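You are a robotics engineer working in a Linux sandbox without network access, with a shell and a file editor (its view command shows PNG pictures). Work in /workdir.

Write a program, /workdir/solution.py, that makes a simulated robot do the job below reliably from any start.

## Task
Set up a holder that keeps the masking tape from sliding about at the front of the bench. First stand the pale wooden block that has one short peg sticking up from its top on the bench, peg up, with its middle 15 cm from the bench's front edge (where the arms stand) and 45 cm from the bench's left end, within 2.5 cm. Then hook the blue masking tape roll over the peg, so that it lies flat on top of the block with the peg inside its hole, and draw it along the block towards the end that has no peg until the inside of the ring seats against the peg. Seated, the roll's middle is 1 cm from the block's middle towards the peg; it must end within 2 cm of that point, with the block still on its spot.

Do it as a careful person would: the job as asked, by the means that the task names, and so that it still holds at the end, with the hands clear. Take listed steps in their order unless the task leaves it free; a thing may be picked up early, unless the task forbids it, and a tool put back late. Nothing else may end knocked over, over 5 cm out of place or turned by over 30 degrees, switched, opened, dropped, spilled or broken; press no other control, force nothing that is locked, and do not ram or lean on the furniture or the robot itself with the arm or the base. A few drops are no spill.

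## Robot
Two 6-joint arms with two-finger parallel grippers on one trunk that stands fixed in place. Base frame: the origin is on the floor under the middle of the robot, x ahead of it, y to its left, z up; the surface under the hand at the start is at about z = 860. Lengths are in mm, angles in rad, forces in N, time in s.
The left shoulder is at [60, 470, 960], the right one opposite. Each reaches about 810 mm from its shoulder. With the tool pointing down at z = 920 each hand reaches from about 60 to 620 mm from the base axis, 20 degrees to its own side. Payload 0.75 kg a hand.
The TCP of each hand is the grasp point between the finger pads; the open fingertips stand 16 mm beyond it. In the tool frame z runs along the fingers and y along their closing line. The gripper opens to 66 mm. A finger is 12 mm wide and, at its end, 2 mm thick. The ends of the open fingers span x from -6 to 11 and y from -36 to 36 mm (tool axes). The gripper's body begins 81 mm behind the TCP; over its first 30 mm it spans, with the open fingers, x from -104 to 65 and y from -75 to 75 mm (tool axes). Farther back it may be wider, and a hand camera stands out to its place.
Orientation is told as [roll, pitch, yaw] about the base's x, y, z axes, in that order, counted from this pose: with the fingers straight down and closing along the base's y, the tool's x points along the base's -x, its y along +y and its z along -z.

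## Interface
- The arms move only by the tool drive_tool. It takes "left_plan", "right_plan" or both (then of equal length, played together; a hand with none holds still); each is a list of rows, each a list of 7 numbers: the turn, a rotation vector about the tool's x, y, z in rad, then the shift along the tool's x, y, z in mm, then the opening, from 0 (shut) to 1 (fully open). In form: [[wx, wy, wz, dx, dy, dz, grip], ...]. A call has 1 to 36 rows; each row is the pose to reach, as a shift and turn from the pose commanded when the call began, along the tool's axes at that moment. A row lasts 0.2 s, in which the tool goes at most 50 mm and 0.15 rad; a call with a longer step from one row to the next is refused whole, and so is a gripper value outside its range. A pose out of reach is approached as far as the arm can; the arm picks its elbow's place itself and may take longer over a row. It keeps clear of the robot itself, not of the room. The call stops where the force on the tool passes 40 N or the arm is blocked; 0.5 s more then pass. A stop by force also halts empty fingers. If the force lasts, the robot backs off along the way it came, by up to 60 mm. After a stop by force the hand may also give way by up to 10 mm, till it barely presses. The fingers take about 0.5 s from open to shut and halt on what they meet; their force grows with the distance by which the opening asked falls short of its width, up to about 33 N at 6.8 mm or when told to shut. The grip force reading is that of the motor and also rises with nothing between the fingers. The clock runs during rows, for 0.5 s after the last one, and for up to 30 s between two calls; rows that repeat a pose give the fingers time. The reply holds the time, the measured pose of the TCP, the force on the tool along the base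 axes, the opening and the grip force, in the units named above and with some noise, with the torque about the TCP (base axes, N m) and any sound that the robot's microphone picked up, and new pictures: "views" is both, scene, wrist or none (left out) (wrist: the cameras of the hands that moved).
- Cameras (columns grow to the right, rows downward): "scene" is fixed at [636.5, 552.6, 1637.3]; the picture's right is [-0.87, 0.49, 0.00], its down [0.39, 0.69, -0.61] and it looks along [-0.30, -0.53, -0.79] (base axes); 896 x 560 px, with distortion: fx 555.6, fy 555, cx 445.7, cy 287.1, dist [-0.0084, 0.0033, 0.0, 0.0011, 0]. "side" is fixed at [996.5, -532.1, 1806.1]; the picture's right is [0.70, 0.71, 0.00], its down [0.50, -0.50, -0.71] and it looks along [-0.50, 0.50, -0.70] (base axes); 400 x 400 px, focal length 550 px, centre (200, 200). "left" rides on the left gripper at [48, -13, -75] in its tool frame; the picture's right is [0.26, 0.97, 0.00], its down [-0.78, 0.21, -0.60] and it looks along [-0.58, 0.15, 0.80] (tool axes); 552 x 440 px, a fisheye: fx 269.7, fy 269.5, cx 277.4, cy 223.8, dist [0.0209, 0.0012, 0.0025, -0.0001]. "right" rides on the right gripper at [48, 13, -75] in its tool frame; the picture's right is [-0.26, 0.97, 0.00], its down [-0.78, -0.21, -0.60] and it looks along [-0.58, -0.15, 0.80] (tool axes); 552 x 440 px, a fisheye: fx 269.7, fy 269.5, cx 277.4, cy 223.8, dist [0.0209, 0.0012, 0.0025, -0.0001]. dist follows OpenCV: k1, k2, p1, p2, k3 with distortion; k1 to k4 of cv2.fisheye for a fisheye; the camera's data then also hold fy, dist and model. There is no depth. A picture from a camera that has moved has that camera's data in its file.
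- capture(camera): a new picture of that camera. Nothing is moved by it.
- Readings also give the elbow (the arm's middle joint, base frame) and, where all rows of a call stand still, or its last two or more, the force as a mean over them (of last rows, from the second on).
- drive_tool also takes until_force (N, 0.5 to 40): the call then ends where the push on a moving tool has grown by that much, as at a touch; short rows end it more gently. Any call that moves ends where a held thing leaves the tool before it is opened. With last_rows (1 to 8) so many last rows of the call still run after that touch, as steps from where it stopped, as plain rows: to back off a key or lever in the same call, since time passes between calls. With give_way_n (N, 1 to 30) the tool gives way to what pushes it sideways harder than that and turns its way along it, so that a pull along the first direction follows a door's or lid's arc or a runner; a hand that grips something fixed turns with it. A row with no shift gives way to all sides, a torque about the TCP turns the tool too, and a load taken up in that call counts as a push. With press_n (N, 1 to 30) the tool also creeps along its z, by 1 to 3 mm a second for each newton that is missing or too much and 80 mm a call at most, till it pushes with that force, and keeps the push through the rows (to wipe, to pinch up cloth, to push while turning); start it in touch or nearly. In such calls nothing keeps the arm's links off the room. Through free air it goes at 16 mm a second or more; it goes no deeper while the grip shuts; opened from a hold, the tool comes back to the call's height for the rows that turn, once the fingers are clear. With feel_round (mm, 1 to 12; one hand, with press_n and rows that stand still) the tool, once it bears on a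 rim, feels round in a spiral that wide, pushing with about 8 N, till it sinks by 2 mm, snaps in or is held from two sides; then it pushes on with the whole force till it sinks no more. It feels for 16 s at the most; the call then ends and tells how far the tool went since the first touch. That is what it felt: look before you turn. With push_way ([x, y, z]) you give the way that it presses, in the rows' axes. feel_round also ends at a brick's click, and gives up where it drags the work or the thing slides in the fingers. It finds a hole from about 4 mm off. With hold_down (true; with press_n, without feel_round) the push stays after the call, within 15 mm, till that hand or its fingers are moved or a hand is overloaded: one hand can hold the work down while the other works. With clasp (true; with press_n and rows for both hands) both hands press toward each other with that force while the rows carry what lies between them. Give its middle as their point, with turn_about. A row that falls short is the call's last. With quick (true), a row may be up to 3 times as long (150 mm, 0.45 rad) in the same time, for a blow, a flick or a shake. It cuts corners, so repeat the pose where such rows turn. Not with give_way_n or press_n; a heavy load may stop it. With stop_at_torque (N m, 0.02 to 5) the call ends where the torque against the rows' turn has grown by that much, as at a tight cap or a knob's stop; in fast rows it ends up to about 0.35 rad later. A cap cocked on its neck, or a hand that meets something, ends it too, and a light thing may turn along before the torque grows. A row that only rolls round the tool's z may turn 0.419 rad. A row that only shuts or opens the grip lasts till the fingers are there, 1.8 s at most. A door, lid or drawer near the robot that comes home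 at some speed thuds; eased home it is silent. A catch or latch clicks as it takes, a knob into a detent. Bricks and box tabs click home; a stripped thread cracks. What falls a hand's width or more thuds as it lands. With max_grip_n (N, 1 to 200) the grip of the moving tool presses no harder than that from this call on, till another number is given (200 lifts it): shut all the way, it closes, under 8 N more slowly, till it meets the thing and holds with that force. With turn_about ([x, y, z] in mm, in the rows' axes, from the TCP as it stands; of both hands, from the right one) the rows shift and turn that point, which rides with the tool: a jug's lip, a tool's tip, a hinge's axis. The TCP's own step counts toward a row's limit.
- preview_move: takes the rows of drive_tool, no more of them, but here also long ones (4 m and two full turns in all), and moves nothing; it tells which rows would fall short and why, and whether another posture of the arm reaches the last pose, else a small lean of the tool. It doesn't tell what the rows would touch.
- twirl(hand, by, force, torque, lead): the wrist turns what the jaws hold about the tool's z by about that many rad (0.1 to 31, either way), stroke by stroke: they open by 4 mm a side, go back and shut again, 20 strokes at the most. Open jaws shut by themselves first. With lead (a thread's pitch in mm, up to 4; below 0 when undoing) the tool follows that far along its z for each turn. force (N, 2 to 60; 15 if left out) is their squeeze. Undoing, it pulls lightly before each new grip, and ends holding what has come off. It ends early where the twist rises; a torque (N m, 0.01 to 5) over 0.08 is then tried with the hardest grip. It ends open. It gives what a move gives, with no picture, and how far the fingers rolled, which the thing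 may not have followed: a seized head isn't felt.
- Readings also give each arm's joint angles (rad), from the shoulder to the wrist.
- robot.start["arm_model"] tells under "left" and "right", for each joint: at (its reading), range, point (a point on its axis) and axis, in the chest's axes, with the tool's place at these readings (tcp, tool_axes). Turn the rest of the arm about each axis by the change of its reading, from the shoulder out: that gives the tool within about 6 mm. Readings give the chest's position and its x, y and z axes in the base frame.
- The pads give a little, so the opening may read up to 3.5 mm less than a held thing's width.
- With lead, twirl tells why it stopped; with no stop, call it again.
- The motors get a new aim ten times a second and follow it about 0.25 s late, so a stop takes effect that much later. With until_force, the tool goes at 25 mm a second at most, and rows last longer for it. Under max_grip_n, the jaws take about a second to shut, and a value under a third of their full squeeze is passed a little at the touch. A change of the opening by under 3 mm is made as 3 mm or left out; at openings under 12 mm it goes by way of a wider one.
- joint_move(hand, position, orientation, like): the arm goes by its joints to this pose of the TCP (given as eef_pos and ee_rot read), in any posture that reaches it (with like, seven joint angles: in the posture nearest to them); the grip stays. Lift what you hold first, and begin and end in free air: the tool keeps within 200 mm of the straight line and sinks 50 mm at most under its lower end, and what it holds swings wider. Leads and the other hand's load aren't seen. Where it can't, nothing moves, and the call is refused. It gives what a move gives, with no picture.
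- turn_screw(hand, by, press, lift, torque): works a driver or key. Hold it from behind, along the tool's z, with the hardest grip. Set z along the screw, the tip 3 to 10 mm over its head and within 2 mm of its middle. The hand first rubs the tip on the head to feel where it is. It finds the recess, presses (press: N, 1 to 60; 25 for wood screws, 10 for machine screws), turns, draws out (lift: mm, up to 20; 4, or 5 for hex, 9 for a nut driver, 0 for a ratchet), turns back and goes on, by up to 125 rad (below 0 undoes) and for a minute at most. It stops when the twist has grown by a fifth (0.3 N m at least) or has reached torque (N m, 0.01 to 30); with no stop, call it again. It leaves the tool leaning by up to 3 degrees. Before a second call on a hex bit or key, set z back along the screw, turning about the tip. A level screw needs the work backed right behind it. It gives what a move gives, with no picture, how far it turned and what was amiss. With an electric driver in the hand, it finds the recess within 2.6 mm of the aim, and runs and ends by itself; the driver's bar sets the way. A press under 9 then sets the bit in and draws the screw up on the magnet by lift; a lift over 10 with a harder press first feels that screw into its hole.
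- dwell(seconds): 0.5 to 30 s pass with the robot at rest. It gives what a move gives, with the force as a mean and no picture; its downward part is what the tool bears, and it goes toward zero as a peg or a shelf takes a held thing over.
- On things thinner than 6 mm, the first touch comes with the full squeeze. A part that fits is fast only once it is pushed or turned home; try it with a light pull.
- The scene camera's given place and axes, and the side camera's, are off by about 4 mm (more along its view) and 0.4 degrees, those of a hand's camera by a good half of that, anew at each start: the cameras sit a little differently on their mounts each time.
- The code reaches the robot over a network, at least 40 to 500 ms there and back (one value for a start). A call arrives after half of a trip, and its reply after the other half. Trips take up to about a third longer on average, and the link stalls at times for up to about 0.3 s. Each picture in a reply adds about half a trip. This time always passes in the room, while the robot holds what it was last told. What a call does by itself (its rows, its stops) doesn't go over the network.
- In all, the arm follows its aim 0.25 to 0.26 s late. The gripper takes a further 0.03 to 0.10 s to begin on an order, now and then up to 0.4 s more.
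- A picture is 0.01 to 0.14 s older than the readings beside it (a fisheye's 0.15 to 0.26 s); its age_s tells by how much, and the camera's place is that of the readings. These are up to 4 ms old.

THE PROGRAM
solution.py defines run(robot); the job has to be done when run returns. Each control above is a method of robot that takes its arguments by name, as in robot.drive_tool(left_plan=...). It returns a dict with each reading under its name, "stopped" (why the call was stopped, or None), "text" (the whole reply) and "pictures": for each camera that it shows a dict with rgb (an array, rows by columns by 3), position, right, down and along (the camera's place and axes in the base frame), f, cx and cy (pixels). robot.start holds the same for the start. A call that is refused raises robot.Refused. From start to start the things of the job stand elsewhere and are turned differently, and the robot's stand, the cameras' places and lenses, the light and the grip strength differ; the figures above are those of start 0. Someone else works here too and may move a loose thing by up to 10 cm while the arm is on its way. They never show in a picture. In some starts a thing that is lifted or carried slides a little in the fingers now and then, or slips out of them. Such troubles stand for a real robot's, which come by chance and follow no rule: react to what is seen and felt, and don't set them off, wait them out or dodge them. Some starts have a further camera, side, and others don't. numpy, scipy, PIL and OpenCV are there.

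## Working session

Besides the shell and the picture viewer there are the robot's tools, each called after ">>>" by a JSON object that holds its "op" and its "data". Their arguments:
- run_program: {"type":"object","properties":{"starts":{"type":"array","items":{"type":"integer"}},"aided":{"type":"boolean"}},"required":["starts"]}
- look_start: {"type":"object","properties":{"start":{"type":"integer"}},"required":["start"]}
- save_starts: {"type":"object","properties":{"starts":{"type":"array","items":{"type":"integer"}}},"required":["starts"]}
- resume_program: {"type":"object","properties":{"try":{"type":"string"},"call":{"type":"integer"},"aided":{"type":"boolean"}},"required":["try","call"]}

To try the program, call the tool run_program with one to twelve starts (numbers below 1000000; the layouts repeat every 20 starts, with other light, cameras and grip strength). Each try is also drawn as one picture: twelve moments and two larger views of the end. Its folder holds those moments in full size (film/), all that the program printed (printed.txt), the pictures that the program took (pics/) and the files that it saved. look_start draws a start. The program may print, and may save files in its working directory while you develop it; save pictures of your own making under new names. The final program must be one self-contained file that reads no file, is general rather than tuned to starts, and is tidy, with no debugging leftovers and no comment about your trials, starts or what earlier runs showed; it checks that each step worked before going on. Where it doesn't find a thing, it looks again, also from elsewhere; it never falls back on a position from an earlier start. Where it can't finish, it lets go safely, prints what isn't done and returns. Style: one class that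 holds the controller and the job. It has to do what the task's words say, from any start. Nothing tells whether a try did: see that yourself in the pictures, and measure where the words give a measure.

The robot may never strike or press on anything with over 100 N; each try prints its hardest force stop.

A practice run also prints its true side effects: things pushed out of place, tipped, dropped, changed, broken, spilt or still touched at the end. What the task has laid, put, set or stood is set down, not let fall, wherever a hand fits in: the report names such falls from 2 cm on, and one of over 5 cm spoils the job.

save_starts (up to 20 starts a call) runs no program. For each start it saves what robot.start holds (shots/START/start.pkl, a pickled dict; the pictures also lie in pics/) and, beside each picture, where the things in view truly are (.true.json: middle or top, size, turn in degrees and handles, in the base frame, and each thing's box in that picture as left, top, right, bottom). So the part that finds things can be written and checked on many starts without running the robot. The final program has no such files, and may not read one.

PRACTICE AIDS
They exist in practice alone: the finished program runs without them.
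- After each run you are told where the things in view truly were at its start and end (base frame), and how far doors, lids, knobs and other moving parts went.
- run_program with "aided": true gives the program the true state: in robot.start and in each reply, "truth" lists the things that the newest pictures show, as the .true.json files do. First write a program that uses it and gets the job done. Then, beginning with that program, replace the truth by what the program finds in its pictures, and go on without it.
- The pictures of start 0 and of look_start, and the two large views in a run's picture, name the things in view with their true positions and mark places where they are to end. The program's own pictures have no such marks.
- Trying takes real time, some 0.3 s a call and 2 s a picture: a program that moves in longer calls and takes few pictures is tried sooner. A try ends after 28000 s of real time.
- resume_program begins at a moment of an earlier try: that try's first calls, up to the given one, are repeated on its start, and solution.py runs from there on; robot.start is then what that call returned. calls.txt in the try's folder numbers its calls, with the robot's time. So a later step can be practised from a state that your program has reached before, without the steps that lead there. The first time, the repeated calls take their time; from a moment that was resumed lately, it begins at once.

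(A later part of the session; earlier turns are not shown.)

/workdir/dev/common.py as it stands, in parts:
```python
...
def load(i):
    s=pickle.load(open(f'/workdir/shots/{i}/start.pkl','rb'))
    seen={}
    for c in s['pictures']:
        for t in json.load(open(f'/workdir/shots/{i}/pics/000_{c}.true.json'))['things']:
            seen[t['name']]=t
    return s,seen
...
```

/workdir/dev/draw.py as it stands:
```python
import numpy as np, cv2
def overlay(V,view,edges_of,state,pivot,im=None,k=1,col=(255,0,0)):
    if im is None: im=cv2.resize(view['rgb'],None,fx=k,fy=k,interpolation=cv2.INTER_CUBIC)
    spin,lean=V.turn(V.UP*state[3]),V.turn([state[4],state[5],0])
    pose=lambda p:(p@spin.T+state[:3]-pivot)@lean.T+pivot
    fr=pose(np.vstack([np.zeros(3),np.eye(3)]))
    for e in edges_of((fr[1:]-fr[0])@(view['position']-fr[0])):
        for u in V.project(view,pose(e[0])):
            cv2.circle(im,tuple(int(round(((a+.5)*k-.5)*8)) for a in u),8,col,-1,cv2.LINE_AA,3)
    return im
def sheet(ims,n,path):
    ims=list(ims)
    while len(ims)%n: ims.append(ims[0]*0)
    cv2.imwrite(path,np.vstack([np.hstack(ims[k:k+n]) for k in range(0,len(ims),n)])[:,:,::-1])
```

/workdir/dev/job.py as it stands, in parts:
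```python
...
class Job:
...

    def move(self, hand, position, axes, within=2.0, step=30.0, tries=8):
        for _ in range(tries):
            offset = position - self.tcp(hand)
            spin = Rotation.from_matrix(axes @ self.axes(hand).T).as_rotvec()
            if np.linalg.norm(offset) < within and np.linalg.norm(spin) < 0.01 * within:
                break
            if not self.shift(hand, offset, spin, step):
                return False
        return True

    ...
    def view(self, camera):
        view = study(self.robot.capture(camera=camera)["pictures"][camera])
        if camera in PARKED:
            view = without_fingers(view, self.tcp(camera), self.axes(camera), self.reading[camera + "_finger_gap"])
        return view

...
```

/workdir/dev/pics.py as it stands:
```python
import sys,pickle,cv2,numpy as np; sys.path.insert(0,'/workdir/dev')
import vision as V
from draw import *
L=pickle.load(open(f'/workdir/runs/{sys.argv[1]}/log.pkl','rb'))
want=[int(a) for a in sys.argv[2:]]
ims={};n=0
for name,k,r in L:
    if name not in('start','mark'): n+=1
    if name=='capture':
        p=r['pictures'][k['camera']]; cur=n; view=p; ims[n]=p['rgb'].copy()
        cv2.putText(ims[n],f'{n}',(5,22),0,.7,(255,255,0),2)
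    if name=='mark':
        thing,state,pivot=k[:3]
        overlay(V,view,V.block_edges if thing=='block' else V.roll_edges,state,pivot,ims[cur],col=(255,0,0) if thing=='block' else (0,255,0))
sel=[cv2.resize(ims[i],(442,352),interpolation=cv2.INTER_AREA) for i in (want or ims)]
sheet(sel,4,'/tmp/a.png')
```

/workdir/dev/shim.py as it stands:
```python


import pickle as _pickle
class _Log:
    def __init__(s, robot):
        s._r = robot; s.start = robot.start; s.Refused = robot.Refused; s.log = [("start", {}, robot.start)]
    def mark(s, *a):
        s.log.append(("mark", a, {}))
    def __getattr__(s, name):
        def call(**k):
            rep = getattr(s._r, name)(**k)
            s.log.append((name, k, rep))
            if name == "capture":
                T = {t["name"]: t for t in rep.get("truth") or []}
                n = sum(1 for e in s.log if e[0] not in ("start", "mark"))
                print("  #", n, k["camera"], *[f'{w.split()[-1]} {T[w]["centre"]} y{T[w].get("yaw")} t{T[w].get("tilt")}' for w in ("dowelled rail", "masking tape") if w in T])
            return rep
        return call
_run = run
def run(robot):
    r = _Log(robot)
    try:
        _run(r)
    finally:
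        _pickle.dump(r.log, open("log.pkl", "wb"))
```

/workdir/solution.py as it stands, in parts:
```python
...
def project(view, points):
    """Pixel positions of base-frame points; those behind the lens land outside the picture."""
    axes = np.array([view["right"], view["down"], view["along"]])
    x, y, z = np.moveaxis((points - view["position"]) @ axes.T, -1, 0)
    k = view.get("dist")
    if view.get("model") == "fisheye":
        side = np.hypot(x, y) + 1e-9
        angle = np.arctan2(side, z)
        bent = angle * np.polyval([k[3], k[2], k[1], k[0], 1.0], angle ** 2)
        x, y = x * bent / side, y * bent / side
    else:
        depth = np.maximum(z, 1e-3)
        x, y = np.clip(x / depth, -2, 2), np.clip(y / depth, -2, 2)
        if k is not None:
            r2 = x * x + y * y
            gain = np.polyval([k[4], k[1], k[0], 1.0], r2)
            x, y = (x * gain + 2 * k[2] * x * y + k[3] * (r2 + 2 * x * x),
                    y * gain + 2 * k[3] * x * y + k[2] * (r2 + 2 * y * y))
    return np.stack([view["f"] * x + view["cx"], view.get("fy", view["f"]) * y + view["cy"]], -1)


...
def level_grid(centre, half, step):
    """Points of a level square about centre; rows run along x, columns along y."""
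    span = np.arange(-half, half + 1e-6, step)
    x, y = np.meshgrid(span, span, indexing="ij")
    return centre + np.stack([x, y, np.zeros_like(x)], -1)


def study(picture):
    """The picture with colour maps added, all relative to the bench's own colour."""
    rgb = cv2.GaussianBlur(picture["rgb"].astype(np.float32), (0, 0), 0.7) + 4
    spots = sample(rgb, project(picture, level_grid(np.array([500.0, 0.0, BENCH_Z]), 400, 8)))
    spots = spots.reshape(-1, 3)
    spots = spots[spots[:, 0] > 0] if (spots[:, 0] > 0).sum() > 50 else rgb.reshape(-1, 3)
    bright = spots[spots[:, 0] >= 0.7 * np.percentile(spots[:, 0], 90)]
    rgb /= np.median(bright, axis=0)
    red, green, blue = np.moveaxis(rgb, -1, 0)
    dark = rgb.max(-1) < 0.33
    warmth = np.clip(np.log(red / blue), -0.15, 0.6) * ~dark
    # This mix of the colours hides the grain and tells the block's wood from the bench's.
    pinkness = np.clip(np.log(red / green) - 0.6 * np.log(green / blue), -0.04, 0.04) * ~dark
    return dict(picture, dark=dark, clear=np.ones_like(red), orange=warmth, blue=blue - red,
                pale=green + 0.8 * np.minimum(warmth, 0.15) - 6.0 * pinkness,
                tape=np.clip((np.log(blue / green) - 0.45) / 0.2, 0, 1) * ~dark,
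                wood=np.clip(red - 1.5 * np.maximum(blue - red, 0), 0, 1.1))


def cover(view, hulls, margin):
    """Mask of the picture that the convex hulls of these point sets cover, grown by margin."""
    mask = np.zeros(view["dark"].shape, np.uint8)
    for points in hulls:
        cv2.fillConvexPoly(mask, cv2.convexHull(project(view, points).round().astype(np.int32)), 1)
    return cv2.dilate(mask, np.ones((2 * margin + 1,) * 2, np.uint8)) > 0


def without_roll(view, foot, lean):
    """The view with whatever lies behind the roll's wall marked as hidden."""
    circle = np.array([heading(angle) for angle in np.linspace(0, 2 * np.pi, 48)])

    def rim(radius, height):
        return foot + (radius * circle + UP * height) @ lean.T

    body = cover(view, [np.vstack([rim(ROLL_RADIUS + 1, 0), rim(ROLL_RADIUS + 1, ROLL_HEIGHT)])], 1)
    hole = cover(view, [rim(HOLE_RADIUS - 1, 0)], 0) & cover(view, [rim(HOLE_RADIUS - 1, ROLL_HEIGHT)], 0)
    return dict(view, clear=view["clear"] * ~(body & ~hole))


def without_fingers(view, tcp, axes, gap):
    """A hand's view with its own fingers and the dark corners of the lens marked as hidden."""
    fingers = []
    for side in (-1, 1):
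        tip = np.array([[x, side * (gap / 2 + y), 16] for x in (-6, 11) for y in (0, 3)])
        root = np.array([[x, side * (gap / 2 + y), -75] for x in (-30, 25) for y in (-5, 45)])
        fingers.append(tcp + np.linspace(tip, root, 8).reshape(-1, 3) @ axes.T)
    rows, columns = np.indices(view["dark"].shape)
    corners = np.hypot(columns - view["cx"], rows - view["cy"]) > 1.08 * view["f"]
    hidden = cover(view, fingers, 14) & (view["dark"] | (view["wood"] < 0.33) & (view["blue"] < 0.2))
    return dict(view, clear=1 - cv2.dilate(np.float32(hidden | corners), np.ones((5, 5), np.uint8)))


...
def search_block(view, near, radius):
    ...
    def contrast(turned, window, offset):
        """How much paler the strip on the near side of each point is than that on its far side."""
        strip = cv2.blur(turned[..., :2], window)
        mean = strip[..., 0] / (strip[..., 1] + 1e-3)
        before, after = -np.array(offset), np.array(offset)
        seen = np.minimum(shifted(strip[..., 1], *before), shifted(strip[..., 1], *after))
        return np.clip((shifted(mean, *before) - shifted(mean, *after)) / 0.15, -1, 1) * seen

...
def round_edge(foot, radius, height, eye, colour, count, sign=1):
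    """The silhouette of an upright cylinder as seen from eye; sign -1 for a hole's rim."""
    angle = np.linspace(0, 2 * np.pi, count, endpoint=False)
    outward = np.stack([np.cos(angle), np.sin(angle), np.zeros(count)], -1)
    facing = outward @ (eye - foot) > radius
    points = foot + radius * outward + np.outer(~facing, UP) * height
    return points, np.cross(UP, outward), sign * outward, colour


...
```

```bash
cd /workdir; mkdir -p dev/old; cp dev/vision.py dev/job.py dev/shim.py dev/draw.py dev/pics.py dev/old/
cat > dev/vision.py <<'E'
"""Stands the pegged block on its spot and seats the masking tape roll against the peg.

Lengths are in mm and angles in rad. The pose of a thing is the array
[x, y, z, yaw, lean about x, lean about y] of the middle of its underside; a block's yaw points
from its middle to its peg.
"""
import cv2
import numpy as np
from scipy.spatial.transform import Rotation

# The things and the job.
BENCH_Z = 860.0
BLOCK_LENGTH, BLOCK_WIDTH, BLOCK_HEIGHT = 160.0, 50.0, 40.0
PEG_OFFSET, PEG_RADIUS, PEG_HEIGHT = 40.0, 6.0, 18.0
ROLL_RADIUS, CORE_RADIUS, HOLE_RADIUS, ROLL_HEIGHT = 56.0, 41.0, 38.0, 25.0
WALL_RADIUS = (ROLL_RADIUS + HOLE_RADIUS) / 2
WIDTHS = {"block": BLOCK_WIDTH, "roll": ROLL_RADIUS - HOLE_RADIUS}
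SEAT = PEG_OFFSET + PEG_RADIUS - HOLE_RADIUS
FROM_FRONT, FROM_LEFT = 150.0, 450.0

# The robot.
UP = np.array([0.0, 0.0, 1.0])
FINGERS_DOWN = np.diag([-1.0, 1.0, -1.0])
FULL_GAP = 66.0
SIDES = {"left": 1.0, "right": -1.0}
PARK_YAW = 0.8

# How far a fit may stray from its guess in height and in lean.
LEVEL, NEARLY_LEVEL, TILTED = (0.01, 1e-4), (12.0, 0.07), (15.0, 0.25)


# Geometry

def turn(rotvec):
    return Rotation.from_rotvec(rotvec).as_matrix()


def heading(yaw):
    return np.array([np.cos(yaw), np.sin(yaw), 0.0])


def wrap(angle):
    return (angle + np.pi) % (2 * np.pi) - np.pi


def flat(vector):
    return float(np.hypot(vector[0], vector[1]))


def level_pose(foot, yaw=0.0):
    return np.array([*foot[:3], yaw, 0.0, 0.0])


def lean_of(pose):
    return turn([pose[4], pose[5], 0.0])


def axes_of(pose):
    return lean_of(pose) @ turn(UP * pose[3])


def pose_from(foot, axes):
    lean = np.cross(UP, axes[:, 2])
    lean /= np.sinc(np.arctan2(np.linalg.norm(lean), axes[2, 2]) / np.pi)
    ahead = turn(-lean) @ axes[:, 0]
    return np.array([*foot, np.arctan2(ahead[1], ahead[0]), lean[0], lean[1]])


def outward(pose, points):
    """Points given in a thing's own frame, in the base frame."""
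    return pose[:3] + np.asarray(points) @ axes_of(pose).T


def inward(pose, points):
    """Points given in the base frame, in a thing's own frame."""
    return (points - pose[:3]) @ axes_of(pose)


def tool_axes(yaw, tilt=0.0):
    """Fingers down, tipped by tilt towards the side that the hand's camera sits on."""
    return turn(UP * yaw) @ turn([0.0, tilt, 0.0]) @ FINGERS_DOWN


def clearance(block, point, half_length=BLOCK_LENGTH / 2, half_width=BLOCK_WIDTH / 2):
    """Level distance of a point from a rectangle about the block's middle."""
    return flat(np.maximum(np.abs(inward(block, point[:3])[:2]) - [half_length, half_width], 0))


def room_to_handle(block, roll):
    """The gap that the roll leaves to the block and to open fingers astride it."""
    return min(clearance(block, roll), clearance(block, roll, 20, FULL_GAP / 2 + 10)) - ROLL_RADIUS


def on_bench(roll):
    return roll[2] < BENCH_Z + 12 and flat(roll[4:]) < 0.15


# Pictures

def project(view, points):
    """Pixel positions of base-frame points; those behind the lens land outside the picture."""
    axes = np.array([view["right"], view["down"], view["along"]])
    x, y, z = np.moveaxis((points - view["position"]) @ axes.T, -1, 0)
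    k = view.get("dist")
    if view.get("model") == "fisheye":
        side = np.hypot(x, y) + 1e-9
        angle = np.arctan2(side, z)
        bent = angle * np.polyval([k[3], k[2], k[1], k[0], 1.0], angle ** 2)
        x, y = x * bent / side, y * bent / side
    else:
        depth = np.maximum(z, 1e-3)
        x, y = np.clip(x / depth, -2, 2), np.clip(y / depth, -2, 2)
        if k is not None:
            r2 = x * x + y * y
            gain = np.polyval([k[4], k[1], k[0], 1.0], r2)
            x, y = (x * gain + 2 * k[2] * x * y + k[3] * (r2 + 2 * x * x),
                    y * gain + 2 * k[3] * x * y + k[2] * (r2 + 2 * y * y))
    return np.stack([view["f"] * x + view["cx"], view.get("fy", view["f"]) * y + view["cy"]], -1)


def sample(image, pixels):
    pixels = pixels.astype(np.float32)
    return cv2.remap(image, pixels[..., 0], pixels[..., 1], cv2.INTER_LINEAR)


def level_grid(centre, half, step):
    """Points of a level square about centre; rows run along x, columns along y."""
    span = np.arange(-round(half / step), round(half / step) + 1) * step
    x, y = np.meshgrid(span, span, indexing="ij")
    return centre + np.stack([x, y, np.zeros_like(x)], -1)


def turned_view(view, pivot, rotation):
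    """The view with its camera turned about pivot."""
    return dict(view, position=pivot + rotation @ (view["position"] - pivot),
                **{axis: rotation @ view[axis] for axis in ("right", "down", "along")})


def study(picture):
    """The picture with colour maps added, all relative to the bench's own colour."""
    rgb = cv2.GaussianBlur(picture["rgb"].astype(np.float32), (0, 0), 0.7) + 4
    spots = sample(rgb, project(picture, level_grid(np.array([500.0, 0.0, BENCH_Z]), 400, 8)))
    spots = spots.reshape(-1, 3)
    spots = spots[spots[:, 0] > 0] if (spots[:, 0] > 0).sum() > 50 else rgb.reshape(-1, 3)
    bright = spots[spots[:, 0] >= 0.7 * np.percentile(spots[:, 0], 90)]
    rgb /= np.median(bright, axis=0)
    red, green, blue = np.moveaxis(rgb, -1, 0)
    dark = rgb.max(-1) < 0.33
    warmth = np.clip(np.log(red / blue), -0.15, 0.6) * ~dark
    # This mix of the colours hides the grain and tells the block's wood from the bench's.
    pinkness = np.clip(np.log(red / green) - 0.6 * np.log(green / blue), -0.04, 0.04) * ~dark
    return dict(picture, dark=dark, clear=np.ones_like(red), orange=warmth, blue=blue - red,
                pale=green + 0.8 * np.minimum(warmth, 0.15) - 6.0 * pinkness,
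                tape=np.clip((np.log(blue / green) - 0.28) / 0.12, 0, 1) * ~dark,
                wood=np.clip(red - 1.5 * np.maximum(blue - red, 0), 0, 1.1))


def cover(view, hulls, margin):
    """Mask of the picture that the convex hulls of these point sets cover, grown by margin."""
    mask = np.zeros(view["dark"].shape, np.uint8)
    for points in hulls:
        cv2.fillConvexPoly(mask, cv2.convexHull(project(view, points).round().astype(np.int32)), 1)
    return cv2.dilate(mask, np.ones((2 * margin + 1,) * 2, np.uint8)) > 0


def without_roll(view, roll):
    """The view with whatever lies behind the roll's wall marked as hidden."""
    circle = np.array([heading(angle) for angle in np.linspace(0, 2 * np.pi, 48)])
    outer, inner = ([outward(roll, radius * circle + UP * height) for height in (0, ROLL_HEIGHT)]
                    for radius in (ROLL_RADIUS + 1, HOLE_RADIUS - 1))
    hole = cover(view, inner[:1], 0) & cover(view, inner[1:], 0)
    return dict(view, clear=view["clear"] * (hole | ~cover(view, [np.vstack(outer)], 1)))


def without_fingers(view, tcp, axes, gap):
    """A hand's view with its own fingers and the dark corners of the lens marked as hidden."""
    fingers = []
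    for side in (-1, 1):
        tip = np.array([[x, side * (gap / 2 + y), 16] for x in (-6, 11) for y in (0, 3)])
        root = np.array([[x, side * (gap / 2 + y), -75] for x in (-30, 25) for y in (-5, 45)])
        fingers.append(tcp + np.linspace(tip, root, 8).reshape(-1, 3) @ axes.T)
    rows, columns = np.indices(view["dark"].shape)
    corners = np.hypot(columns - view["cx"], rows - view["cy"]) > 1.08 * view["f"]
    hidden = cover(view, fingers, 14) & (view["dark"] | (view["wood"] < 0.33) & (view["blue"] < 0.2))
    return dict(view, clear=1 - cv2.dilate(np.float32(hidden | corners), np.ones((5, 5), np.uint8)))


def disc(outer, inner, step):
    radius = np.linalg.norm(level_grid(np.zeros(3), outer, step), axis=-1)
    kernel = ((radius <= outer) & (radius >= inner)).astype(np.float32)
    return kernel / kernel.sum()


def search_block(view, guess, radius):
    """The likeliest (foot, yaw) within radius of the guess for a pale top with an orange peg."""
    step = 2.5
    grid = level_grid(guess[:3] + UP * BLOCK_HEIGHT, radius + 100, step)
    pixels, peg_pixels = project(view, grid), project(view, grid + UP * PEG_HEIGHT / 2)
    clear = sample(view["clear"], pixels)
    orange = sample(view["orange"] * view["clear"], peg_pixels)
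    peg = (cv2.filter2D(orange, -1, disc(5, 0, step))
           - 2 * np.maximum(cv2.filter2D(orange, -1, disc(22, 13, step)) - 0.02, 0))
    peg = cv2.dilate(np.clip(peg / 0.25, 0, 1), np.ones((3, 3), np.uint8))
    layers = np.dstack([sample(view["pale"], pixels) * clear, clear, peg]).astype(np.float32)
    size = len(grid)
    middle = (size - 1) / 2
    too_far = np.hypot(*(np.indices((size, size)) - middle)) * step > radius

    def shifted(image, along, across):
        return np.roll(image, (-round(along / step), -round(across / step)), (0, 1))

    def contrast(turned, window, offset):
        """How much paler the strip on the near side of each point is than that on its far side."""
        strip = cv2.blur(turned[..., :2], window)
        mean = strip[..., 0] / (strip[..., 1] + 1e-3)
        before, after = -np.array(offset), np.array(offset)
        seen = np.minimum(shifted(strip[..., 1], *before), shifted(strip[..., 1], *after))
        return np.clip((shifted(mean, *before) - shifted(mean, *after)) / 0.15, -1, 1) * seen

    best = (-np.inf, None, None)
    for yaw in np.radians(np.arange(0, 180, 3)):
        warp = cv2.getRotationMatrix2D((middle, middle), -np.degrees(yaw), 1.0)
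        turned = cv2.warpAffine(layers, warp, (size, size))
        sides, ends = contrast(turned, (3, 19), (0, 5)), contrast(turned, (17, 5), (7.5, 0))
        outline = sum(sign * shifted(sides, along, sign * BLOCK_WIDTH / 2)
                      for along in (-50, 0, 50) for sign in (-1, 1))
        outline += sum(1.5 * sign * shifted(ends, sign * BLOCK_LENGTH / 2, 0) for sign in (-1, 1))
        for sign in (-1, 1):
            score = outline + 5 * shifted(turned[..., 2], sign * PEG_OFFSET, 0)
            score[too_far] = -np.inf
            row, column = np.unravel_index(np.argmax(score), score.shape)
            if score[row, column] > best[0]:
                offset = turn(UP * yaw) @ [(row - middle) * step, (column - middle) * step, 0]
                best = (score[row, column], guess[:3] + offset, yaw if sign > 0 else yaw - np.pi)
    return best[1:]


def search_roll(view, guess, radius):
    """The likeliest (foot, yaw) within radius of the guess for a blue ring that lies level."""
    step = 2.0
    grid = level_grid(guess[:3] + UP * ROLL_HEIGHT, radius + 80, step)
    tape = sample(view["tape"] * view["clear"], project(view, grid))
    score = (cv2.filter2D(tape, -1, disc(ROLL_RADIUS, CORE_RADIUS, step))
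             - cv2.filter2D(tape, -1, disc(CORE_RADIUS - 3, 0, step)))
    score[np.linalg.norm((grid - guess[:3])[..., :2], axis=-1) > radius] = -1
    return grid[np.unravel_index(np.argmax(score), score.shape)] - UP * ROLL_HEIGHT, guess[3]


def straight_edge(start, end, normal, colour, count):
    """Edge samples: (points, tangents, normals, the colour map that falls along the normals)."""
    points = np.linspace(start, end, count)
    along = (points[-1] - points[0]) / np.linalg.norm(points[-1] - points[0])
    return points, np.tile(along, (count, 1)), np.tile(normal, (count, 1)), colour


def round_edge(foot, radius, height, eye, colour, count, sign=1):
    """The silhouette of an upright cylinder as seen from eye; sign -1 for a hole's rim."""
    normals = np.array([heading(angle) for angle in np.arange(count) * 2 * np.pi / count])
    facing = normals @ (eye - foot) > radius
    points = foot + radius * normals + np.outer(~facing, UP) * height
    return points, np.cross(UP, normals), sign * normals, colour


def block_edges(eye):
    a, b, h = BLOCK_LENGTH / 2, BLOCK_WIDTH / 2, BLOCK_HEIGHT
    edges = [round_edge(np.array([PEG_OFFSET, 0, h]), PEG_RADIUS, PEG_HEIGHT, eye, "orange", 14)]
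    for s in (-1, 1):
        edges.append(straight_edge([5 - a, s * b, h], [a - 5, s * b, h], [0, s, 0], "pale", 26))
        edges.append(straight_edge([s * a, 4 - b, h], [s * a, b - 4, h], [s, 0, 0], "pale", 12))
    return edges


def roll_edges(eye):
    return [round_edge(np.zeros(3), ROLL_RADIUS, ROLL_HEIGHT, eye, "blue", 72),
            round_edge(UP * ROLL_HEIGHT, CORE_RADIUS, 0, eye, "blue", 60, -1)]


def trace_edges(view, edges, pose, reach):
    """For each edge sample: where the picture shows it, its normal there, its strength, in view?"""
    found, normals, strengths, visible = [], [], [], []
    for points, along, across, colour in edges:
        at = project(view, outward(pose, points))
        tangent = project(view, outward(pose, points + along)) - at
        scale = np.linalg.norm(tangent, axis=1, keepdims=True) + 1e-6
        tangent /= scale
        normal = tangent[:, ::-1] * [1, -1]
        beyond = project(view, outward(pose, points + across)) - at
        normal *= np.sign(np.sum(normal * beyond, 1))[:, None]
        span = np.clip(reach * scale, 2.0, 30.0)
        blur = np.clip(span / 4, 0.9, 4.0)
        offsets = np.linspace(-1, 1, 41) * span
        slope, seen = 0.0, 1.0
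        for slide in (-2, -1, 0, 1, 2):
            for gap in (-1.5, -0.6, 0.6, 1.5):
                pixels = ((at + tangent * slide * np.maximum(0.6 * scale, 1))[:, None]
                          + normal[:, None] * (offsets + gap * blur)[..., None])
                slope = slope - np.sign(gap) * sample(view[colour], pixels) / 10
                seen = np.minimum(seen, sample(view["clear"], pixels))
        slope = np.minimum(slope, 1.0) * (seen > 0.5)
        peak = np.argmax(slope * (1 - 0.3 * np.linspace(-1, 1, 41) ** 2), axis=1)
        rows = np.arange(len(at))
        near_peak = np.abs(offsets - offsets[rows, peak][:, None]) <= blur
        mass = (np.maximum(slope - 0.7 * slope[rows, peak][:, None], 0) + 1e-9) * near_peak
        found.append(at + normal * (np.sum(mass * offsets, 1) / mass.sum(1))[:, None])
        normals.append(normal)
        visible.append(seen[:, 20] > 0.5)
        strengths.append(np.clip(slope[rows, peak] / 0.1, 0, 1) * visible[-1])
    return [np.concatenate(part) for part in (found, normals, strengths, visible)]


def fit_shape(view, edges_of, guess, slack, reaches):
    """Fit a shape's pose to the picture; slack says how far each number may stray from the guess.

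    Also returns the share of the outline that is in view, and the share of that which matches.
    """
    pose, prior = guess.copy(), 1 / np.square(slack)
    nudges = np.diag([0.05, 0.05, 0.05, 5e-4, 5e-4, 5e-4])
    for reach in reaches:
        edges = edges_of(inward(pose, view["position"]))
        points = np.vstack([edge[0] for edge in edges])
        found, normals, strengths, visible = trace_edges(view, edges, pose, reach)

        def misses(trial):
            return np.sum((project(view, outward(trial, points)) - found) * normals, 1)

        for softness in reach * np.array([1, 0.6, 0.4, 0.4]):
            miss = misses(pose)
            slopes = np.stack([(misses(pose + n) - miss) / n.sum() for n in nudges], 1)
            trust = strengths / (1 + (miss / softness) ** 2) / (2 * softness) ** 2
            pose = pose - np.linalg.solve(slopes.T @ (slopes * trust[:, None]) + np.diag(prior),
                                          slopes.T @ (trust * miss) + prior * (pose - guess))
    matched = strengths * (np.abs(misses(pose)) < 1.3)
    return pose, visible.mean(), matched.sum() / max(visible.sum(), 1)


def find(view, thing, guess, radius, freedom, least_match=0.7):
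    """The pose of the block or the roll within radius of the guess, or None if it isn't seen."""
    search, edges_of = (search_block, block_edges) if thing == "block" else (search_roll, roll_edges)
    foot, yaw = search(turned_view(view, guess[:3], lean_of(guess).T), guess, radius)
    guess = np.array([*(guess[:3] + lean_of(guess) @ (foot - guess[:3])), yaw, *guess[4:]])
    slack = [25, 25, freedom[0], 0.2, freedom[1], freedom[1]]
    reaches = (4, 3, 2, 2) if freedom is LEVEL else (9, 6, 4, 2.5, 2)
    pose, visible, matched = fit_shape(view, edges_of, guess, slack, reaches)
    return pose if visible > 0.2 and matched > least_match else None


def find_bench_edge(view, middle, outward_yaws, half_length, depth):
    """A level pose on the bench's edge, within depth of middle and facing outward, or None."""
    step = 2.0
    along, across = np.meshgrid(np.arange(-half_length, half_length, step),
                                np.arange(-depth, depth, step), indexing="ij")
    best = (0.0, [], None)
    for yaw in outward_yaws:
        grid = middle + along[..., None] * heading(yaw + np.pi / 2) + across[..., None] * heading(yaw)
        pixels = project(view, grid)
        seen = cv2.erode(sample(view["clear"], pixels), np.ones((1, 11), np.uint8)) > 0.9
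        wood = cv2.blur(sample(view["wood"], pixels), (3, 1))
        inside, outside = np.roll(wood, 2, 1), np.roll(wood, -2, 1)
        votes = np.clip((inside - outside) / (inside + 0.3), 0, 0.6) * (inside > 0.4) * seen
        votes[:, :6] = votes[:, -6:] = 0
        score = votes.sum(0) / (seen.sum(0) + 10)
        column = np.argmax(score)
        if score[column] > best[0]:
            best = (score[column], grid[votes[:, column] > 0.25, column], yaw)
    score, points, yaw = best
    if score < 0.3 or len(points) * step < 50:
        return None
    guess = level_pose(points.mean(0), yaw)
    edge = (inward(guess, points), *np.tile([[[0, 1, 0]], [[1, 0, 0]]], (len(points), 1)), "wood")
    slack = [10, 10, LEVEL[0], 0.03 if len(outward_yaws) > 1 else LEVEL[1], LEVEL[1], LEVEL[1]]
    return fit_shape(view, lambda eye: [edge], guess, slack, (4, 3, 2))[0]
E
cat > dev/t5.py <<'E'
# free fits of the roll in fixed cameras + start hand pictures
import sys; sys.path.insert(0,'/workdir/dev')
from common import *
import vision as V
from scipy.spatial.transform import Rotation as Rot
np.set_printoptions(precision=1,suppress=True,linewidth=200)
last=[None]; f0=V.fit_shape
def f(*a):
    last[0]=f0(*a); return last[0]
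V.fit_shape=f
for i in range(int(sys.argv[1]),int(sys.argv[2])):
    s,t=load(i); out=f'{i:2d}'; tr=np.r_[t['masking tape']['centre'][:2],860]
    for c in ('scene','side'):
        v=V.study(s['pictures'][c])
        ms=[]
        for z in (860,900):
            V.find(v,'roll',V.level_pose([420,100,z]),450,V.LEVEL); ms.append(last[0][2])
        V.find(v,'roll',V.level_pose([420,100,880]),450,V.TILTED); p,vis,m=last[0]
        out+=f' | {ms[0]:.2f} {ms[1]:.2f} free {m:.2f} {p[:3]-tr} {np.degrees(p[4:])}'
    tcp=np.array(s['left_eef_pos']); R=Rot.from_euler('xyz',s['left_ee_rot']).as_matrix()@V.FINGERS_DOWN
    v=V.without_fingers(V.study(s['pictures']['left']),tcp,R,66)
    V.find(v,'roll',V.level_pose([*(tcp[:2]+[60,0]),860]),250,V.NEARLY_LEVEL); p,vis,m=last[0]
    p2=tcp+V.lean_of(p).T@(p[:3]-tcp)
    out+=f' | L {vis:.2f} {m:.2f} {p2-tr} {np.degrees(p[4:])}'
    print(out)
E
export OMP_NUM_THREADS=1; python dev/t5.py 0 30 > /tmp/x1 & python dev/t5.py 30 60 > /tmp/x2; wait; cat /tmp/x1 /tmp/x2
```

```text
 0 | 1.00 1.00 free 1.00 [-3.8  2.9 17. ] [-1.5  0.2] | 1.00 1.00 free 1.00 [ 17.3 -20.9  15.5] [ 0.  -0.1] | L 0.92 1.00 [  0.1 -12.7  -2.4] [-2.   0.1]
 1 | 1.00 1.00 free 1.00 [17.3 -7.1 14. ] [-0.  -0.1] | 1.00 0.99 free 1.00 [ 7.2  2.9 13. ] [-0.8  0.6] | L 0.39 1.00 [  5.9 -17.   -6.6] [ 1.8 -2.2]
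 2 | 1.00 0.99 free 1.00 [21.5  5.2 11.6] [-0.  -0.3] | 1.00 0.99 free 1.00 [ 6.8 -2.7 10.2] [ 0.  -0.1] | L 0.15 1.00 [5.8 5.5 0. ] [ 0.5 -0.3]
 3 | 1.00 0.91 free 1.00 [ 1.2 -3.1  9.8] [-0.   0.2] | 1.00 1.00 free 1.00 [ 11.3 -20.   15.2] [-0.1 -0.1] | L 0.86 1.00 [-5.8 -9.2 -4.6] [-1.9  0.7]
 4 | 1.00 1.00 free 1.00 [ 7.5 -5.3 17.3] [-0.5  0.8] | 1.00 1.00 free 1.00 [  3.1 -14.4  15.1] [0.2 0.6] | L 0.74 1.00 [-5.7 -0.3 -3. ] [ 0.8 -0.3]
 5 | 1.00 0.99 free 1.00 [  4.6 -12.   12.5] [-0.4 -0. ] | 0.98 1.00 free 1.00 [ 1.5  1.4 12.2] [-1.1  0.5] | L 0.38 1.00 [ 1.  -9.9 -2.9] [ 0.6 -0.7]
 6 | 1.00 1.00 free 1.00 [-8.5  0.1 12.9] [ 0.2 -0.1] | 1.00 1.00 free 1.00 [ 3.6 -4.2 15. ] [0.3 1. ] | L 0.99 1.00 [-10.1  19.2   0.4] [0.9 2.8]
 7 | 1.00 0.96 free 1.00 [ 7.2 -0.4 10.8] [0.2 0.2] | 1.00 1.00 free 1.00 [12.   8.8 17.1] [-0.9  0.5] | L 0.41 1.00 [ 2.3 -0.5 -1.2] [0.9 0.7]
 8 | 1.00 1.00 free 1.00 [11.6  8.  14.8] [-0.2  0.6] | 1.00 1.00 free 1.00 [11.1 -9.7 17.9] [0.3 0.1] | L 0.68 1.00 [ 0.1 21.2 -6.4] [ 2.9 -1.3]
 9 | 1.00 0.98 free 1.00 [ 1.1 -4.4 11.1] [-0.3  0.3] | 1.00 1.00 free 1.00 [18.5  2.4 15.8] [-0.4  0. ] | L 0.43 0.99 [15.6 -4.3 -6. ] [ 2.5 -2. ]
10 | 1.00 0.94 free 1.00 [  8.4 -26.9  11.4] [-0.5 -0.3] | 1.00 1.00 free 1.00 [ 6.8  2.3 12.4] [-0.2  0.8] | L 0.41 1.00 [ 16.    0.3 -10.6] [ 4.3 -2.2]
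11 | 1.00 0.99 free 1.00 [ 9.6 -5.9 12.1] [0.1 0.4] | 1.00 1.00 free 1.00 [10.3 12.2 13.9] [0.1 0.4] | L 0.78 1.00 [-9.2  1.9 -4.6] [-0.4  1. ]
12 | 1.00 0.98 free 1.00 [  6.2 -19.5  13.6] [-0.1 -0.4] | 1.00 1.00 free 1.00 [  4.5 -12.7  17.4] [0.4 0.6] | L 0.40 1.00 [ 4.2  7.3 -5.4] [ 1.6 -0.2]
13 | 1.00 1.00 free 1.00 [ 2.4 -3.4 10.9] [0.3 0.2] | 1.00 1.00 free 1.00 [ 8.9  6.6 15.5] [-0.9 -0.2] | L 0.62 1.00 [-3.5  3.7 -3.4] [ 1.6 -1.8]
14 | 1.00 0.99 free 1.00 [  3.4 -13.8  10.8] [ 0.  -0.2] | 1.00 1.00 free 1.00 [ 1.9  3.  12.3] [-1.5  0.2] | L 0.16 1.00 [ 4.1 -2.2 -0.3] [0.2 0.2]
15 | 1.00 1.00 free 1.00 [  3.1 -24.7  11.9] [-0.4  0.1] | 1.00 1.00 free 1.00 [ 2.1  6.9 16. ] [-1.3 -0.1] | L 0.61 1.00 [ 1.9 -1.1 -4.3] [ 1.8 -0.4]
16 | 1.00 0.99 free 1.00 [-1.5  2.7 16.5] [-1.5 -0.8] | 1.00 1.00 free 1.00 [ 3.9 -9.4 13.7] [0.8 0.4] | L 0.91 1.00 [ 5.7 -9.6  0.3] [ 2.2 -1.8]
17 | 1.00 0.71 free 1.00 [7.1 3.7 6.8] [ 0.1 -0.2] | 1.00 1.00 free 1.00 [ -2.7 -15.1  12.3] [-0.1 -0.2] | L 0.93 1.00 [18.3 -9.6 -3.1] [ 4.5 -1.5]
18 | 1.00 1.00 free 1.00 [ 8.4 -8.1 13.9] [ 0.2 -0.3] | 1.00 1.00 free 1.00 [ 8.3 12.2 14.6] [-0.6 -0.3] | L 0.92 1.00 [-7.9 -6.  -1.5] [-2.4  0.7]
19 | 1.00 1.00 free 1.00 [16.8  7.4 14.5] [-0.5  0.1] | 1.00 1.00 free 1.00 [ 6.9 -5.6 16.9] [0.8 0.3] | L 0.95 1.00 [-8.2 -1.   1.4] [-3.   3.6]
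20 | 1.00 1.00 free 1.00 [  5.7 -10.2  14.2] [ 0.4 -0.6] | 1.00 1.00 free 1.00 [ 6.8  0.9 17.7] [1.9 2.4] | L 0.95 1.00 [  0.6 -13.2  -3.3] [-2.   0.1]
21 | 1.00 0.99 free 1.00 [-1.7  2.4 16.8] [-1.5 -0. ] | 1.00 1.00 free 1.00 [  2.2 -10.7  14.2] [0.2 0.1] | L 0.61 1.00 [  6.4 -13.7  -8.7] [ 1.1 -3.6]
22 | 1.00 0.99 free 1.00 [10.5  2.8 12. ] [-0.   0.6] | 1.00 1.00 free 1.00 [ 9.5 -9.6 15.7] [0.7 0.3] | L 0.36 1.00 [ 2.   6.3 -5.1] [ 2.6 -0.9]
23 | 1.00 1.00 free 1.00 [ 5.7  3.6 15.1] [-0.4 -0.2] | 1.00 1.00 free 1.00 [ 8.6 -9.7 12.1] [-0.6  0.9] | L 1.00 1.00 [-5.4 -4.6 -1. ] [-2.2  0.7]
24 | 1.00 1.00 free 1.00 [ 4.2 -3.9 13.9] [-0.4  0.7] | 1.00 1.00 free 1.00 [ -2.3 -17.6  17.2] [ 0.4 -0. ] | L 0.58 1.00 [ 2.5 -2.6 -3.5] [1.  0.2]
25 | 1.00 1.00 free 1.00 [ 8.3  5.8 16.3] [0.3 1.1] | 1.00 1.00 free 1.00 [  9.4 -11.3  12.4] [-0.6 -0.3] | L 0.29 1.00 [  7.9 -15.6  -4.7] [1.4 0.4]
26 | 1.00 1.00 free 1.00 [ 15.6 -36.8  13.5] [-0.7 -0.3] | 1.00 1.00 free 1.00 [  3.5 -11.8  15.3] [0.4 0.7] | L 1.00 1.00 [-12.6  20.    2.7] [0.8 2.9]
27 | 1.00 0.74 free 1.00 [  4.9 -19.    6.4] [-0.7 -0.1] | 1.00 0.92 free 1.00 [ 6.8  3.9 10.8] [-0.1  0.5] | L 0.86 1.00 [ 1.3 -0.8  0.2] [0.6 0.4]
28 | 1.00 1.00 free 1.00 [ -0.6 -11.2  11.3] [ 0.1 -0.1] | 1.00 1.00 free 1.00 [ 5.7  2.8 12.1] [0.1 1. ] | L 0.83 1.00 [ 0.5 16.8 -5.4] [ 3.1 -1. ]
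29 | 1.00 0.90 free 1.00 [  7.3 -11.4  10.1] [-0.2 -0. ] | 1.00 1.00 free 1.00 [ 6.2 -1.3 15. ] [-0.1  0.6] | L 0.70 1.00 [11.3  0.2 -4.6] [ 2.9 -1.5]
30 | 1.00 0.99 free 1.00 [ 4.4 13.1 11.5] [0.4 0.5] | 1.00 0.99 free 1.00 [ 8.2 -8.7 12.6] [-0.1  0.1] | L 0.36 1.00 [21.   1.5 -3.7] [ 3.5 -1.9]
31 | 1.00 0.93 free 1.00 [ 0.6  4.3 10.5] [-0.5  0. ] | 1.00 1.00 free 1.00 [  0.9 -10.6  13.2] [0.1 0.1] | L 0.68 1.00 [-6.8  3.9 -6.1] [-0.7  1.7]
32 | 1.00 1.00 free 1.00 [ 8.2 -1.5 12.3] [0.8 0.5] | 1.00 1.00 free 1.00 [  9.1 -15.6  18.4] [1.  0.3] | L 0.61 1.00 [ 3.1  6.7 -8.9] [ 2.2 -0.4]
33 | 1.00 1.00 free 1.00 [ 4.2 11.1 15. ] [-0.5  0.1] | 1.00 1.00 free 1.00 [ 3.6 -4.9 13. ] [0.3 0.5] | L 0.89 1.00 [ 0.1  4.7 -1.9] [ 1.3 -1.1]
34 | 1.00 1.00 free 1.00 [ 4.6 -3.9 12.8] [-0.1  0.5] | 1.00 1.00 free 1.00 [  2.6 -16.5  14.5] [-0.   0.1] | L 0.58 1.00 [-1.4 -3.6 -5.5] [ 0.9 -0.6]
35 | 1.00 1.00 free 1.00 [-5.2 -0.2 16.4] [-0.9  2.9] | 1.00 0.99 free 1.00 [-17.  -12.3  12.6] [0.3 0.3] | L 0.51 1.00 [ 0.5  1.3 -6.8] [ 2.  -1.1]
36 | 1.00 1.00 free 1.00 [ 7.3 -8.1 15.8] [ 0.1 -0.3] | 1.00 1.00 free 1.00 [ 1.9  2.7 15.1] [-2.8  0.5] | L 0.75 1.00 [ 8.1 -5.8 -6.9] [ 2.  -2.6]
37 | 1.00 0.97 free 1.00 [11.7 -5.4  9.6] [-0.2  0. ] | 1.00 1.00 free 1.00 [ 3.1 10.8 18.5] [-1.5  1.4] | L 0.57 0.17 [-44.2 -13.3   1.6] [ 0.  -0.8]
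38 | 1.00 0.99 free 1.00 [ 5.4 -7.4 14.2] [-0.   1.1] | 1.00 1.00 free 1.00 [  4.8 -15.1  17. ] [ 0.8 -0.5] | L 0.95 0.93 [-6.6 -7.3 -2.7] [-2.3 -1.2]
39 | 1.00 1.00 free 1.00 [10.  -8.3 14.7] [0.1 0.4] | 0.98 1.00 free 1.00 [ 4.9 -1.3 14.8] [-1.1  0.1] | L 0.95 1.00 [-7.   2.2  3.4] [-3.3  3.8]
40 | 1.00 0.85 free 1.00 [-5.9 -0.  11.1] [-0.5  0.3] | 1.00 1.00 free 1.00 [ 4.7 -4.6 14.9] [0.6 0.3] | L 1.00 1.00 [ 0.1 -7.9 -2.6] [-2.1 -0.4]
41 | 1.00 0.98 free 1.00 [  0.7 -11.8  11.6] [-0.  -0.3] | 1.00 1.00 free 1.00 [ 1.3  0.3 17.7] [-0.7  3.9] | L 0.54 1.00 [  9.2 -13.  -10.6] [ 1.2 -2.8]
42 | 1.00 1.00 free 1.00 [ 4.1  6.2 13.7] [0.1 1. ] | 1.00 1.00 free 1.00 [ 6.3 -6.2 14.2] [ 0.4 -0.3] | L 0.58 1.00 [ 0.9  4.2 -3.1] [ 2.  -1.2]
43 | 1.00 1.00 free 1.00 [-2.4 -1.  12.4] [0.3 0.1] | 1.00 1.00 free 1.00 [  0.3 -11.3  15.1] [-0.2  0.4] | L 0.82 1.00 [-9.3 -7.  -5.8] [-1.6  0.8]
44 | 1.00 1.00 free 1.00 [-1.2 -4.8 14.2] [0.2 0.2] | 1.00 1.00 free 1.00 [ 3.5 -8.5 14. ] [-0.9  0.7] | L 0.45 1.00 [ 6.7 -4.7 -6.7] [ 1.4 -0.1]
45 | 1.00 0.99 free 1.00 [ 4.9  6.5 13. ] [-0.2  0.1] | 1.00 1.00 free 1.00 [  5.2 -20.   11. ] [-0.6  0.3] | L 0.48 1.00 [  2.6 -10.   -6.5] [ 0.5 -1. ]
46 | 1.00 1.00 free 1.00 [-0.6  6.5 13.5] [0.4 0.8] | 1.00 1.00 free 1.00 [  4.2 -12.2  12.7] [-0.3 -0.1] | L 0.92 1.00 [-7.9 22.3 -2.6] [1.1 2.7]
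47 | 1.00 1.00 free 1.00 [ 9.1  1.5 15.3] [0.2 0.9] | 1.00 1.00 free 1.00 [ 0.4 12.8 16.6] [-0.3  1.2] | L 0.70 0.99 [-0.1  0.7 -4.2] [ 1.1 -0.1]
48 | 1.00 0.99 free 1.00 [ 4.7 -3.6 13.9] [0.4 0.8] | 1.00 1.00 free 1.00 [13.7  4.9 17.6] [-0.8  1.1] | L 0.87 1.00 [-2.3 19.3 -4.4] [ 2.9 -1. ]
49 | 1.00 1.00 free 1.00 [ 5.4 -7.7 15. ] [0.1 0.7] | 1.00 1.00 free 1.00 [ 10.2 -28.3  16. ] [-0.2 -0.1] | L 0.37 1.00 [13.9  0.4 -4.7] [ 1.5 -2.3]
50 | 1.00 1.00 free 1.00 [  3.2 -21.7  14. ] [-0.2 -0.2] | 1.00 1.00 free 1.00 [ 4.8 -2.4 15.3] [-2.6  2.3] | L 0.41 1.00 [ 15.7  -1.8 -11.7] [ 4.5 -3.1]
51 | 0.99 0.97 free 1.00 [ 9.6  3.5 13.8] [0.1 0.4] | 1.00 1.00 free 1.00 [-11.2 -15.5  15.6] [ 0.4 -0.7] | L 0.63 1.00 [-11.1   1.7  -0.2] [-0.8  1.6]
52 | 1.00 0.94 free 1.00 [11.2 -9.  14. ] [-0.   0.2] | 0.89 0.90 free 0.90 [ -8.4 -14.6  17.4] [0.7 0.3] | L 0.29 1.00 [ 7.3  8.3 -6.8] [ 1.9 -0.4]
53 | 0.99 1.00 free 1.00 [-0.2  2.1 14.5] [-0.5  1.2] | 1.00 1.00 free 1.00 [-5.  -6.5 13.9] [0.4 0.2] | L 0.95 1.00 [-0.1  7.9 -5.2] [ 1.1 -1.3]
54 | 1.00 1.00 free 1.00 [ 13.4 -16.5  13.8] [ 0.1 -0.6] | 1.00 1.00 free 1.00 [14.4 -5.7 11.7] [0.1 0.1] | L 0.17 1.00 [ 1.3 -0.6 -1.4] [ 0.2 -0.1]
55 | 1.00 1.00 free 1.00 [-1.   1.  13.8] [-0.7  0.9] | 1.00 1.00 free 1.00 [ 9.1 -7.5 13.7] [0.2 0.2] | L 0.53 1.00 [ 0.8  4.2 -6.4] [ 1.6 -0.7]
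56 | 1.00 0.93 free 1.00 [ 6.2 -9.2  9.4] [-0.1  0.1] | 1.00 0.97 free 0.99 [-1.1  5.3 12.1] [-1.3 -0.8] | L 0.77 1.00 [  9.9 -10.3  -8.6] [ 1.8 -2.9]
57 | 1.00 1.00 free 1.00 [18.1 -1.3 16.3] [-0.5  0.3] | 1.00 1.00 free 1.00 [  9.2 -12.6  14.8] [-0.2  0.6] | L 0.83 1.00 [ 18.4 -10.9  -1.8] [ 4.5 -2.4]
58 | 1.00 1.00 free 1.00 [ 6.2 -4.2 12.6] [-0.2  0.2] | 1.00 0.97 free 1.00 [-1.3 11.1 12.4] [0.2 0. ] | L 0.80 0.97 [-6.1 -5.  -0.6] [-1.8  0.8]
59 | 1.00 0.89 free 1.00 [15.8 -0.2  9.1] [-0.1  0. ] | 1.00 1.00 free 1.00 [ 2.   4.7 13.6] [-1.   0.4] | L 0.97 1.00 [-11.9  -1.1   1.8] [-3.1  3.6]
```

```bash
cd /workdir; cat > /tmp/c.py <<'E'
import sys; sys.path.insert(0,'/workdir/dev')
from common import *
import vision as V
np.set_printoptions(precision=1,suppress=True,linewidth=200)
Z={'scene':[],'side':[]}
for i in range(60):
    s,t=load(i)
    for c in Z:
        v=V.study(s['pictures'][c])
        p=V.find(v,'roll',V.level_pose([420,100,880]),450,(200,.25))
        Z[c].append([p[2]-860,np.degrees(V.flat(p[4:]))])
for c in Z: print(c,np.array(Z[c]).T)
L=pickle.load(open('/workdir/runs/004_start1/log.pkl','rb'))
caps=[(k['camera'],r) for n,k,r in L if n=='capture']
last=[None]; f0=V.fit_shape
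def f(*a):
    last[0]=f0(*a); return last[0]
V.fit_shape=f
for c,r in caps[-2:]:
    v=V.study(r['pictures'][c]); p=V.find(v,'roll',V.level_pose([420,100,880]),450,(200,.25)); print(c,p)
    m=V.without_roll(v,p)
    for near,rad in (([420,0,860],420),([*p[:2],860],110)):
        V.find(m,'block',V.level_pose(near),rad,V.LEVEL); print('   ',last[0][0][:3],np.degrees(last[0][0][3]),last[0][1:])
E
python /tmp/c.py
```

```text
scene [[ -8.6   6.2  -9.3  -1.6  -5.9   2.6   4.5   1.5  -1.    5.1  -0.4  -5.9  -3.8   1.5   0.4  -2.8  -7.6  -4.1  -1.6  -0.7  -8.2  -9.7   3.   -7.1  -2.8  -5.8  10.   -5.7  -2.6  -0.6  -3.   -0.3
    1.9   3.6  -0.2   5.7  -8.4   0.8  -5.1  -4.1  -5.1   4.2   3.6  -0.6   4.5   0.1   3.9   0.5  -0.8  -5.7  -3.2   2.9 -10.4   3.6   6.    0.1  -5.1  -9.4  -1.3  -0.3]
 [  1.9   0.    0.1   0.3   1.    0.2   0.4   0.4   1.    0.4   0.4   0.5   0.5   0.3   0.2   0.4   2.2   0.2   0.3   0.9   0.6   1.9   0.7   0.4   1.    1.2   0.7   0.6   0.2   0.1   0.5   0.6
    1.    0.6   0.6   3.5   0.3   0.1   1.1   0.4   0.7   0.2   1.1   0.6   0.5   0.3   1.1   0.9   0.9   0.9   0.3   0.5   0.3   1.3   0.4   1.3   0.1   0.6   0.4   0.2]]
side [[ -3.7  -1.3  -4.2   2.5 -15.6  -1.4 -15.9  -1.5  -8.2  -3.5  -6.3  -9.2  -2.   -6.6   1.4  -6.7  -6.9  -3.8  -2.   -9.2 -24.5  -3.8  -7.3  -3.5  -4.4 -10.9 -20.8  -5.2  -3.6  -3.4  -4.3  -3.
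   -0.2  -3.3  -5.1  -5.7  -6.2 -19.6  -7.9  -6.1  -0.5   2.   -3.2  -0.2  -0.7  -5.   -4.1  -9.3 -11.8   9.7  -9.3  -2.4  -6.9  -5.5  -6.   -6.7  -5.3 -10.2  -8.9 -10.3]
 [  0.1   1.2   0.2   0.    0.6   1.4   1.    0.7   0.2   0.4   1.1   0.4   0.7   0.8   1.6   1.4   1.1   0.1   0.5   0.9   2.6   0.1   0.5   1.1   0.4   0.3   0.8   0.6   1.3   0.8   0.3   0.3
    0.7   0.8   0.2   0.3   3.3   1.6   0.6   1.6   0.7   4.1   0.6   0.4   1.    0.5   0.3   1.2   1.    0.2   4.2   0.7   0.6   0.7   0.4   0.5   1.9   0.7   0.2   1.1]]
scene [426.4  71.1 895.   -0.    0.    0. ]
    [658.1 100.7 860. ] -103.04835661089176 (np.float64(1.0), np.float64(0.40748960266614126))
    [497.6 -10.8 860. ] -172.02500649516577 (np.float64(0.8444444444444444), np.float64(0.37237028397870936))
side [421.1  48.7 896.2   0.   -0.    0. ]
    [564.2  55.4 860. ] -37.12765140235269 (np.float64(1.0), np.float64(0.29046672326156925))
    [421.4  60.8 860. ] -89.4531570535684 (np.float64(0.37777777777777777), np.float64(0.797919915002935))
```

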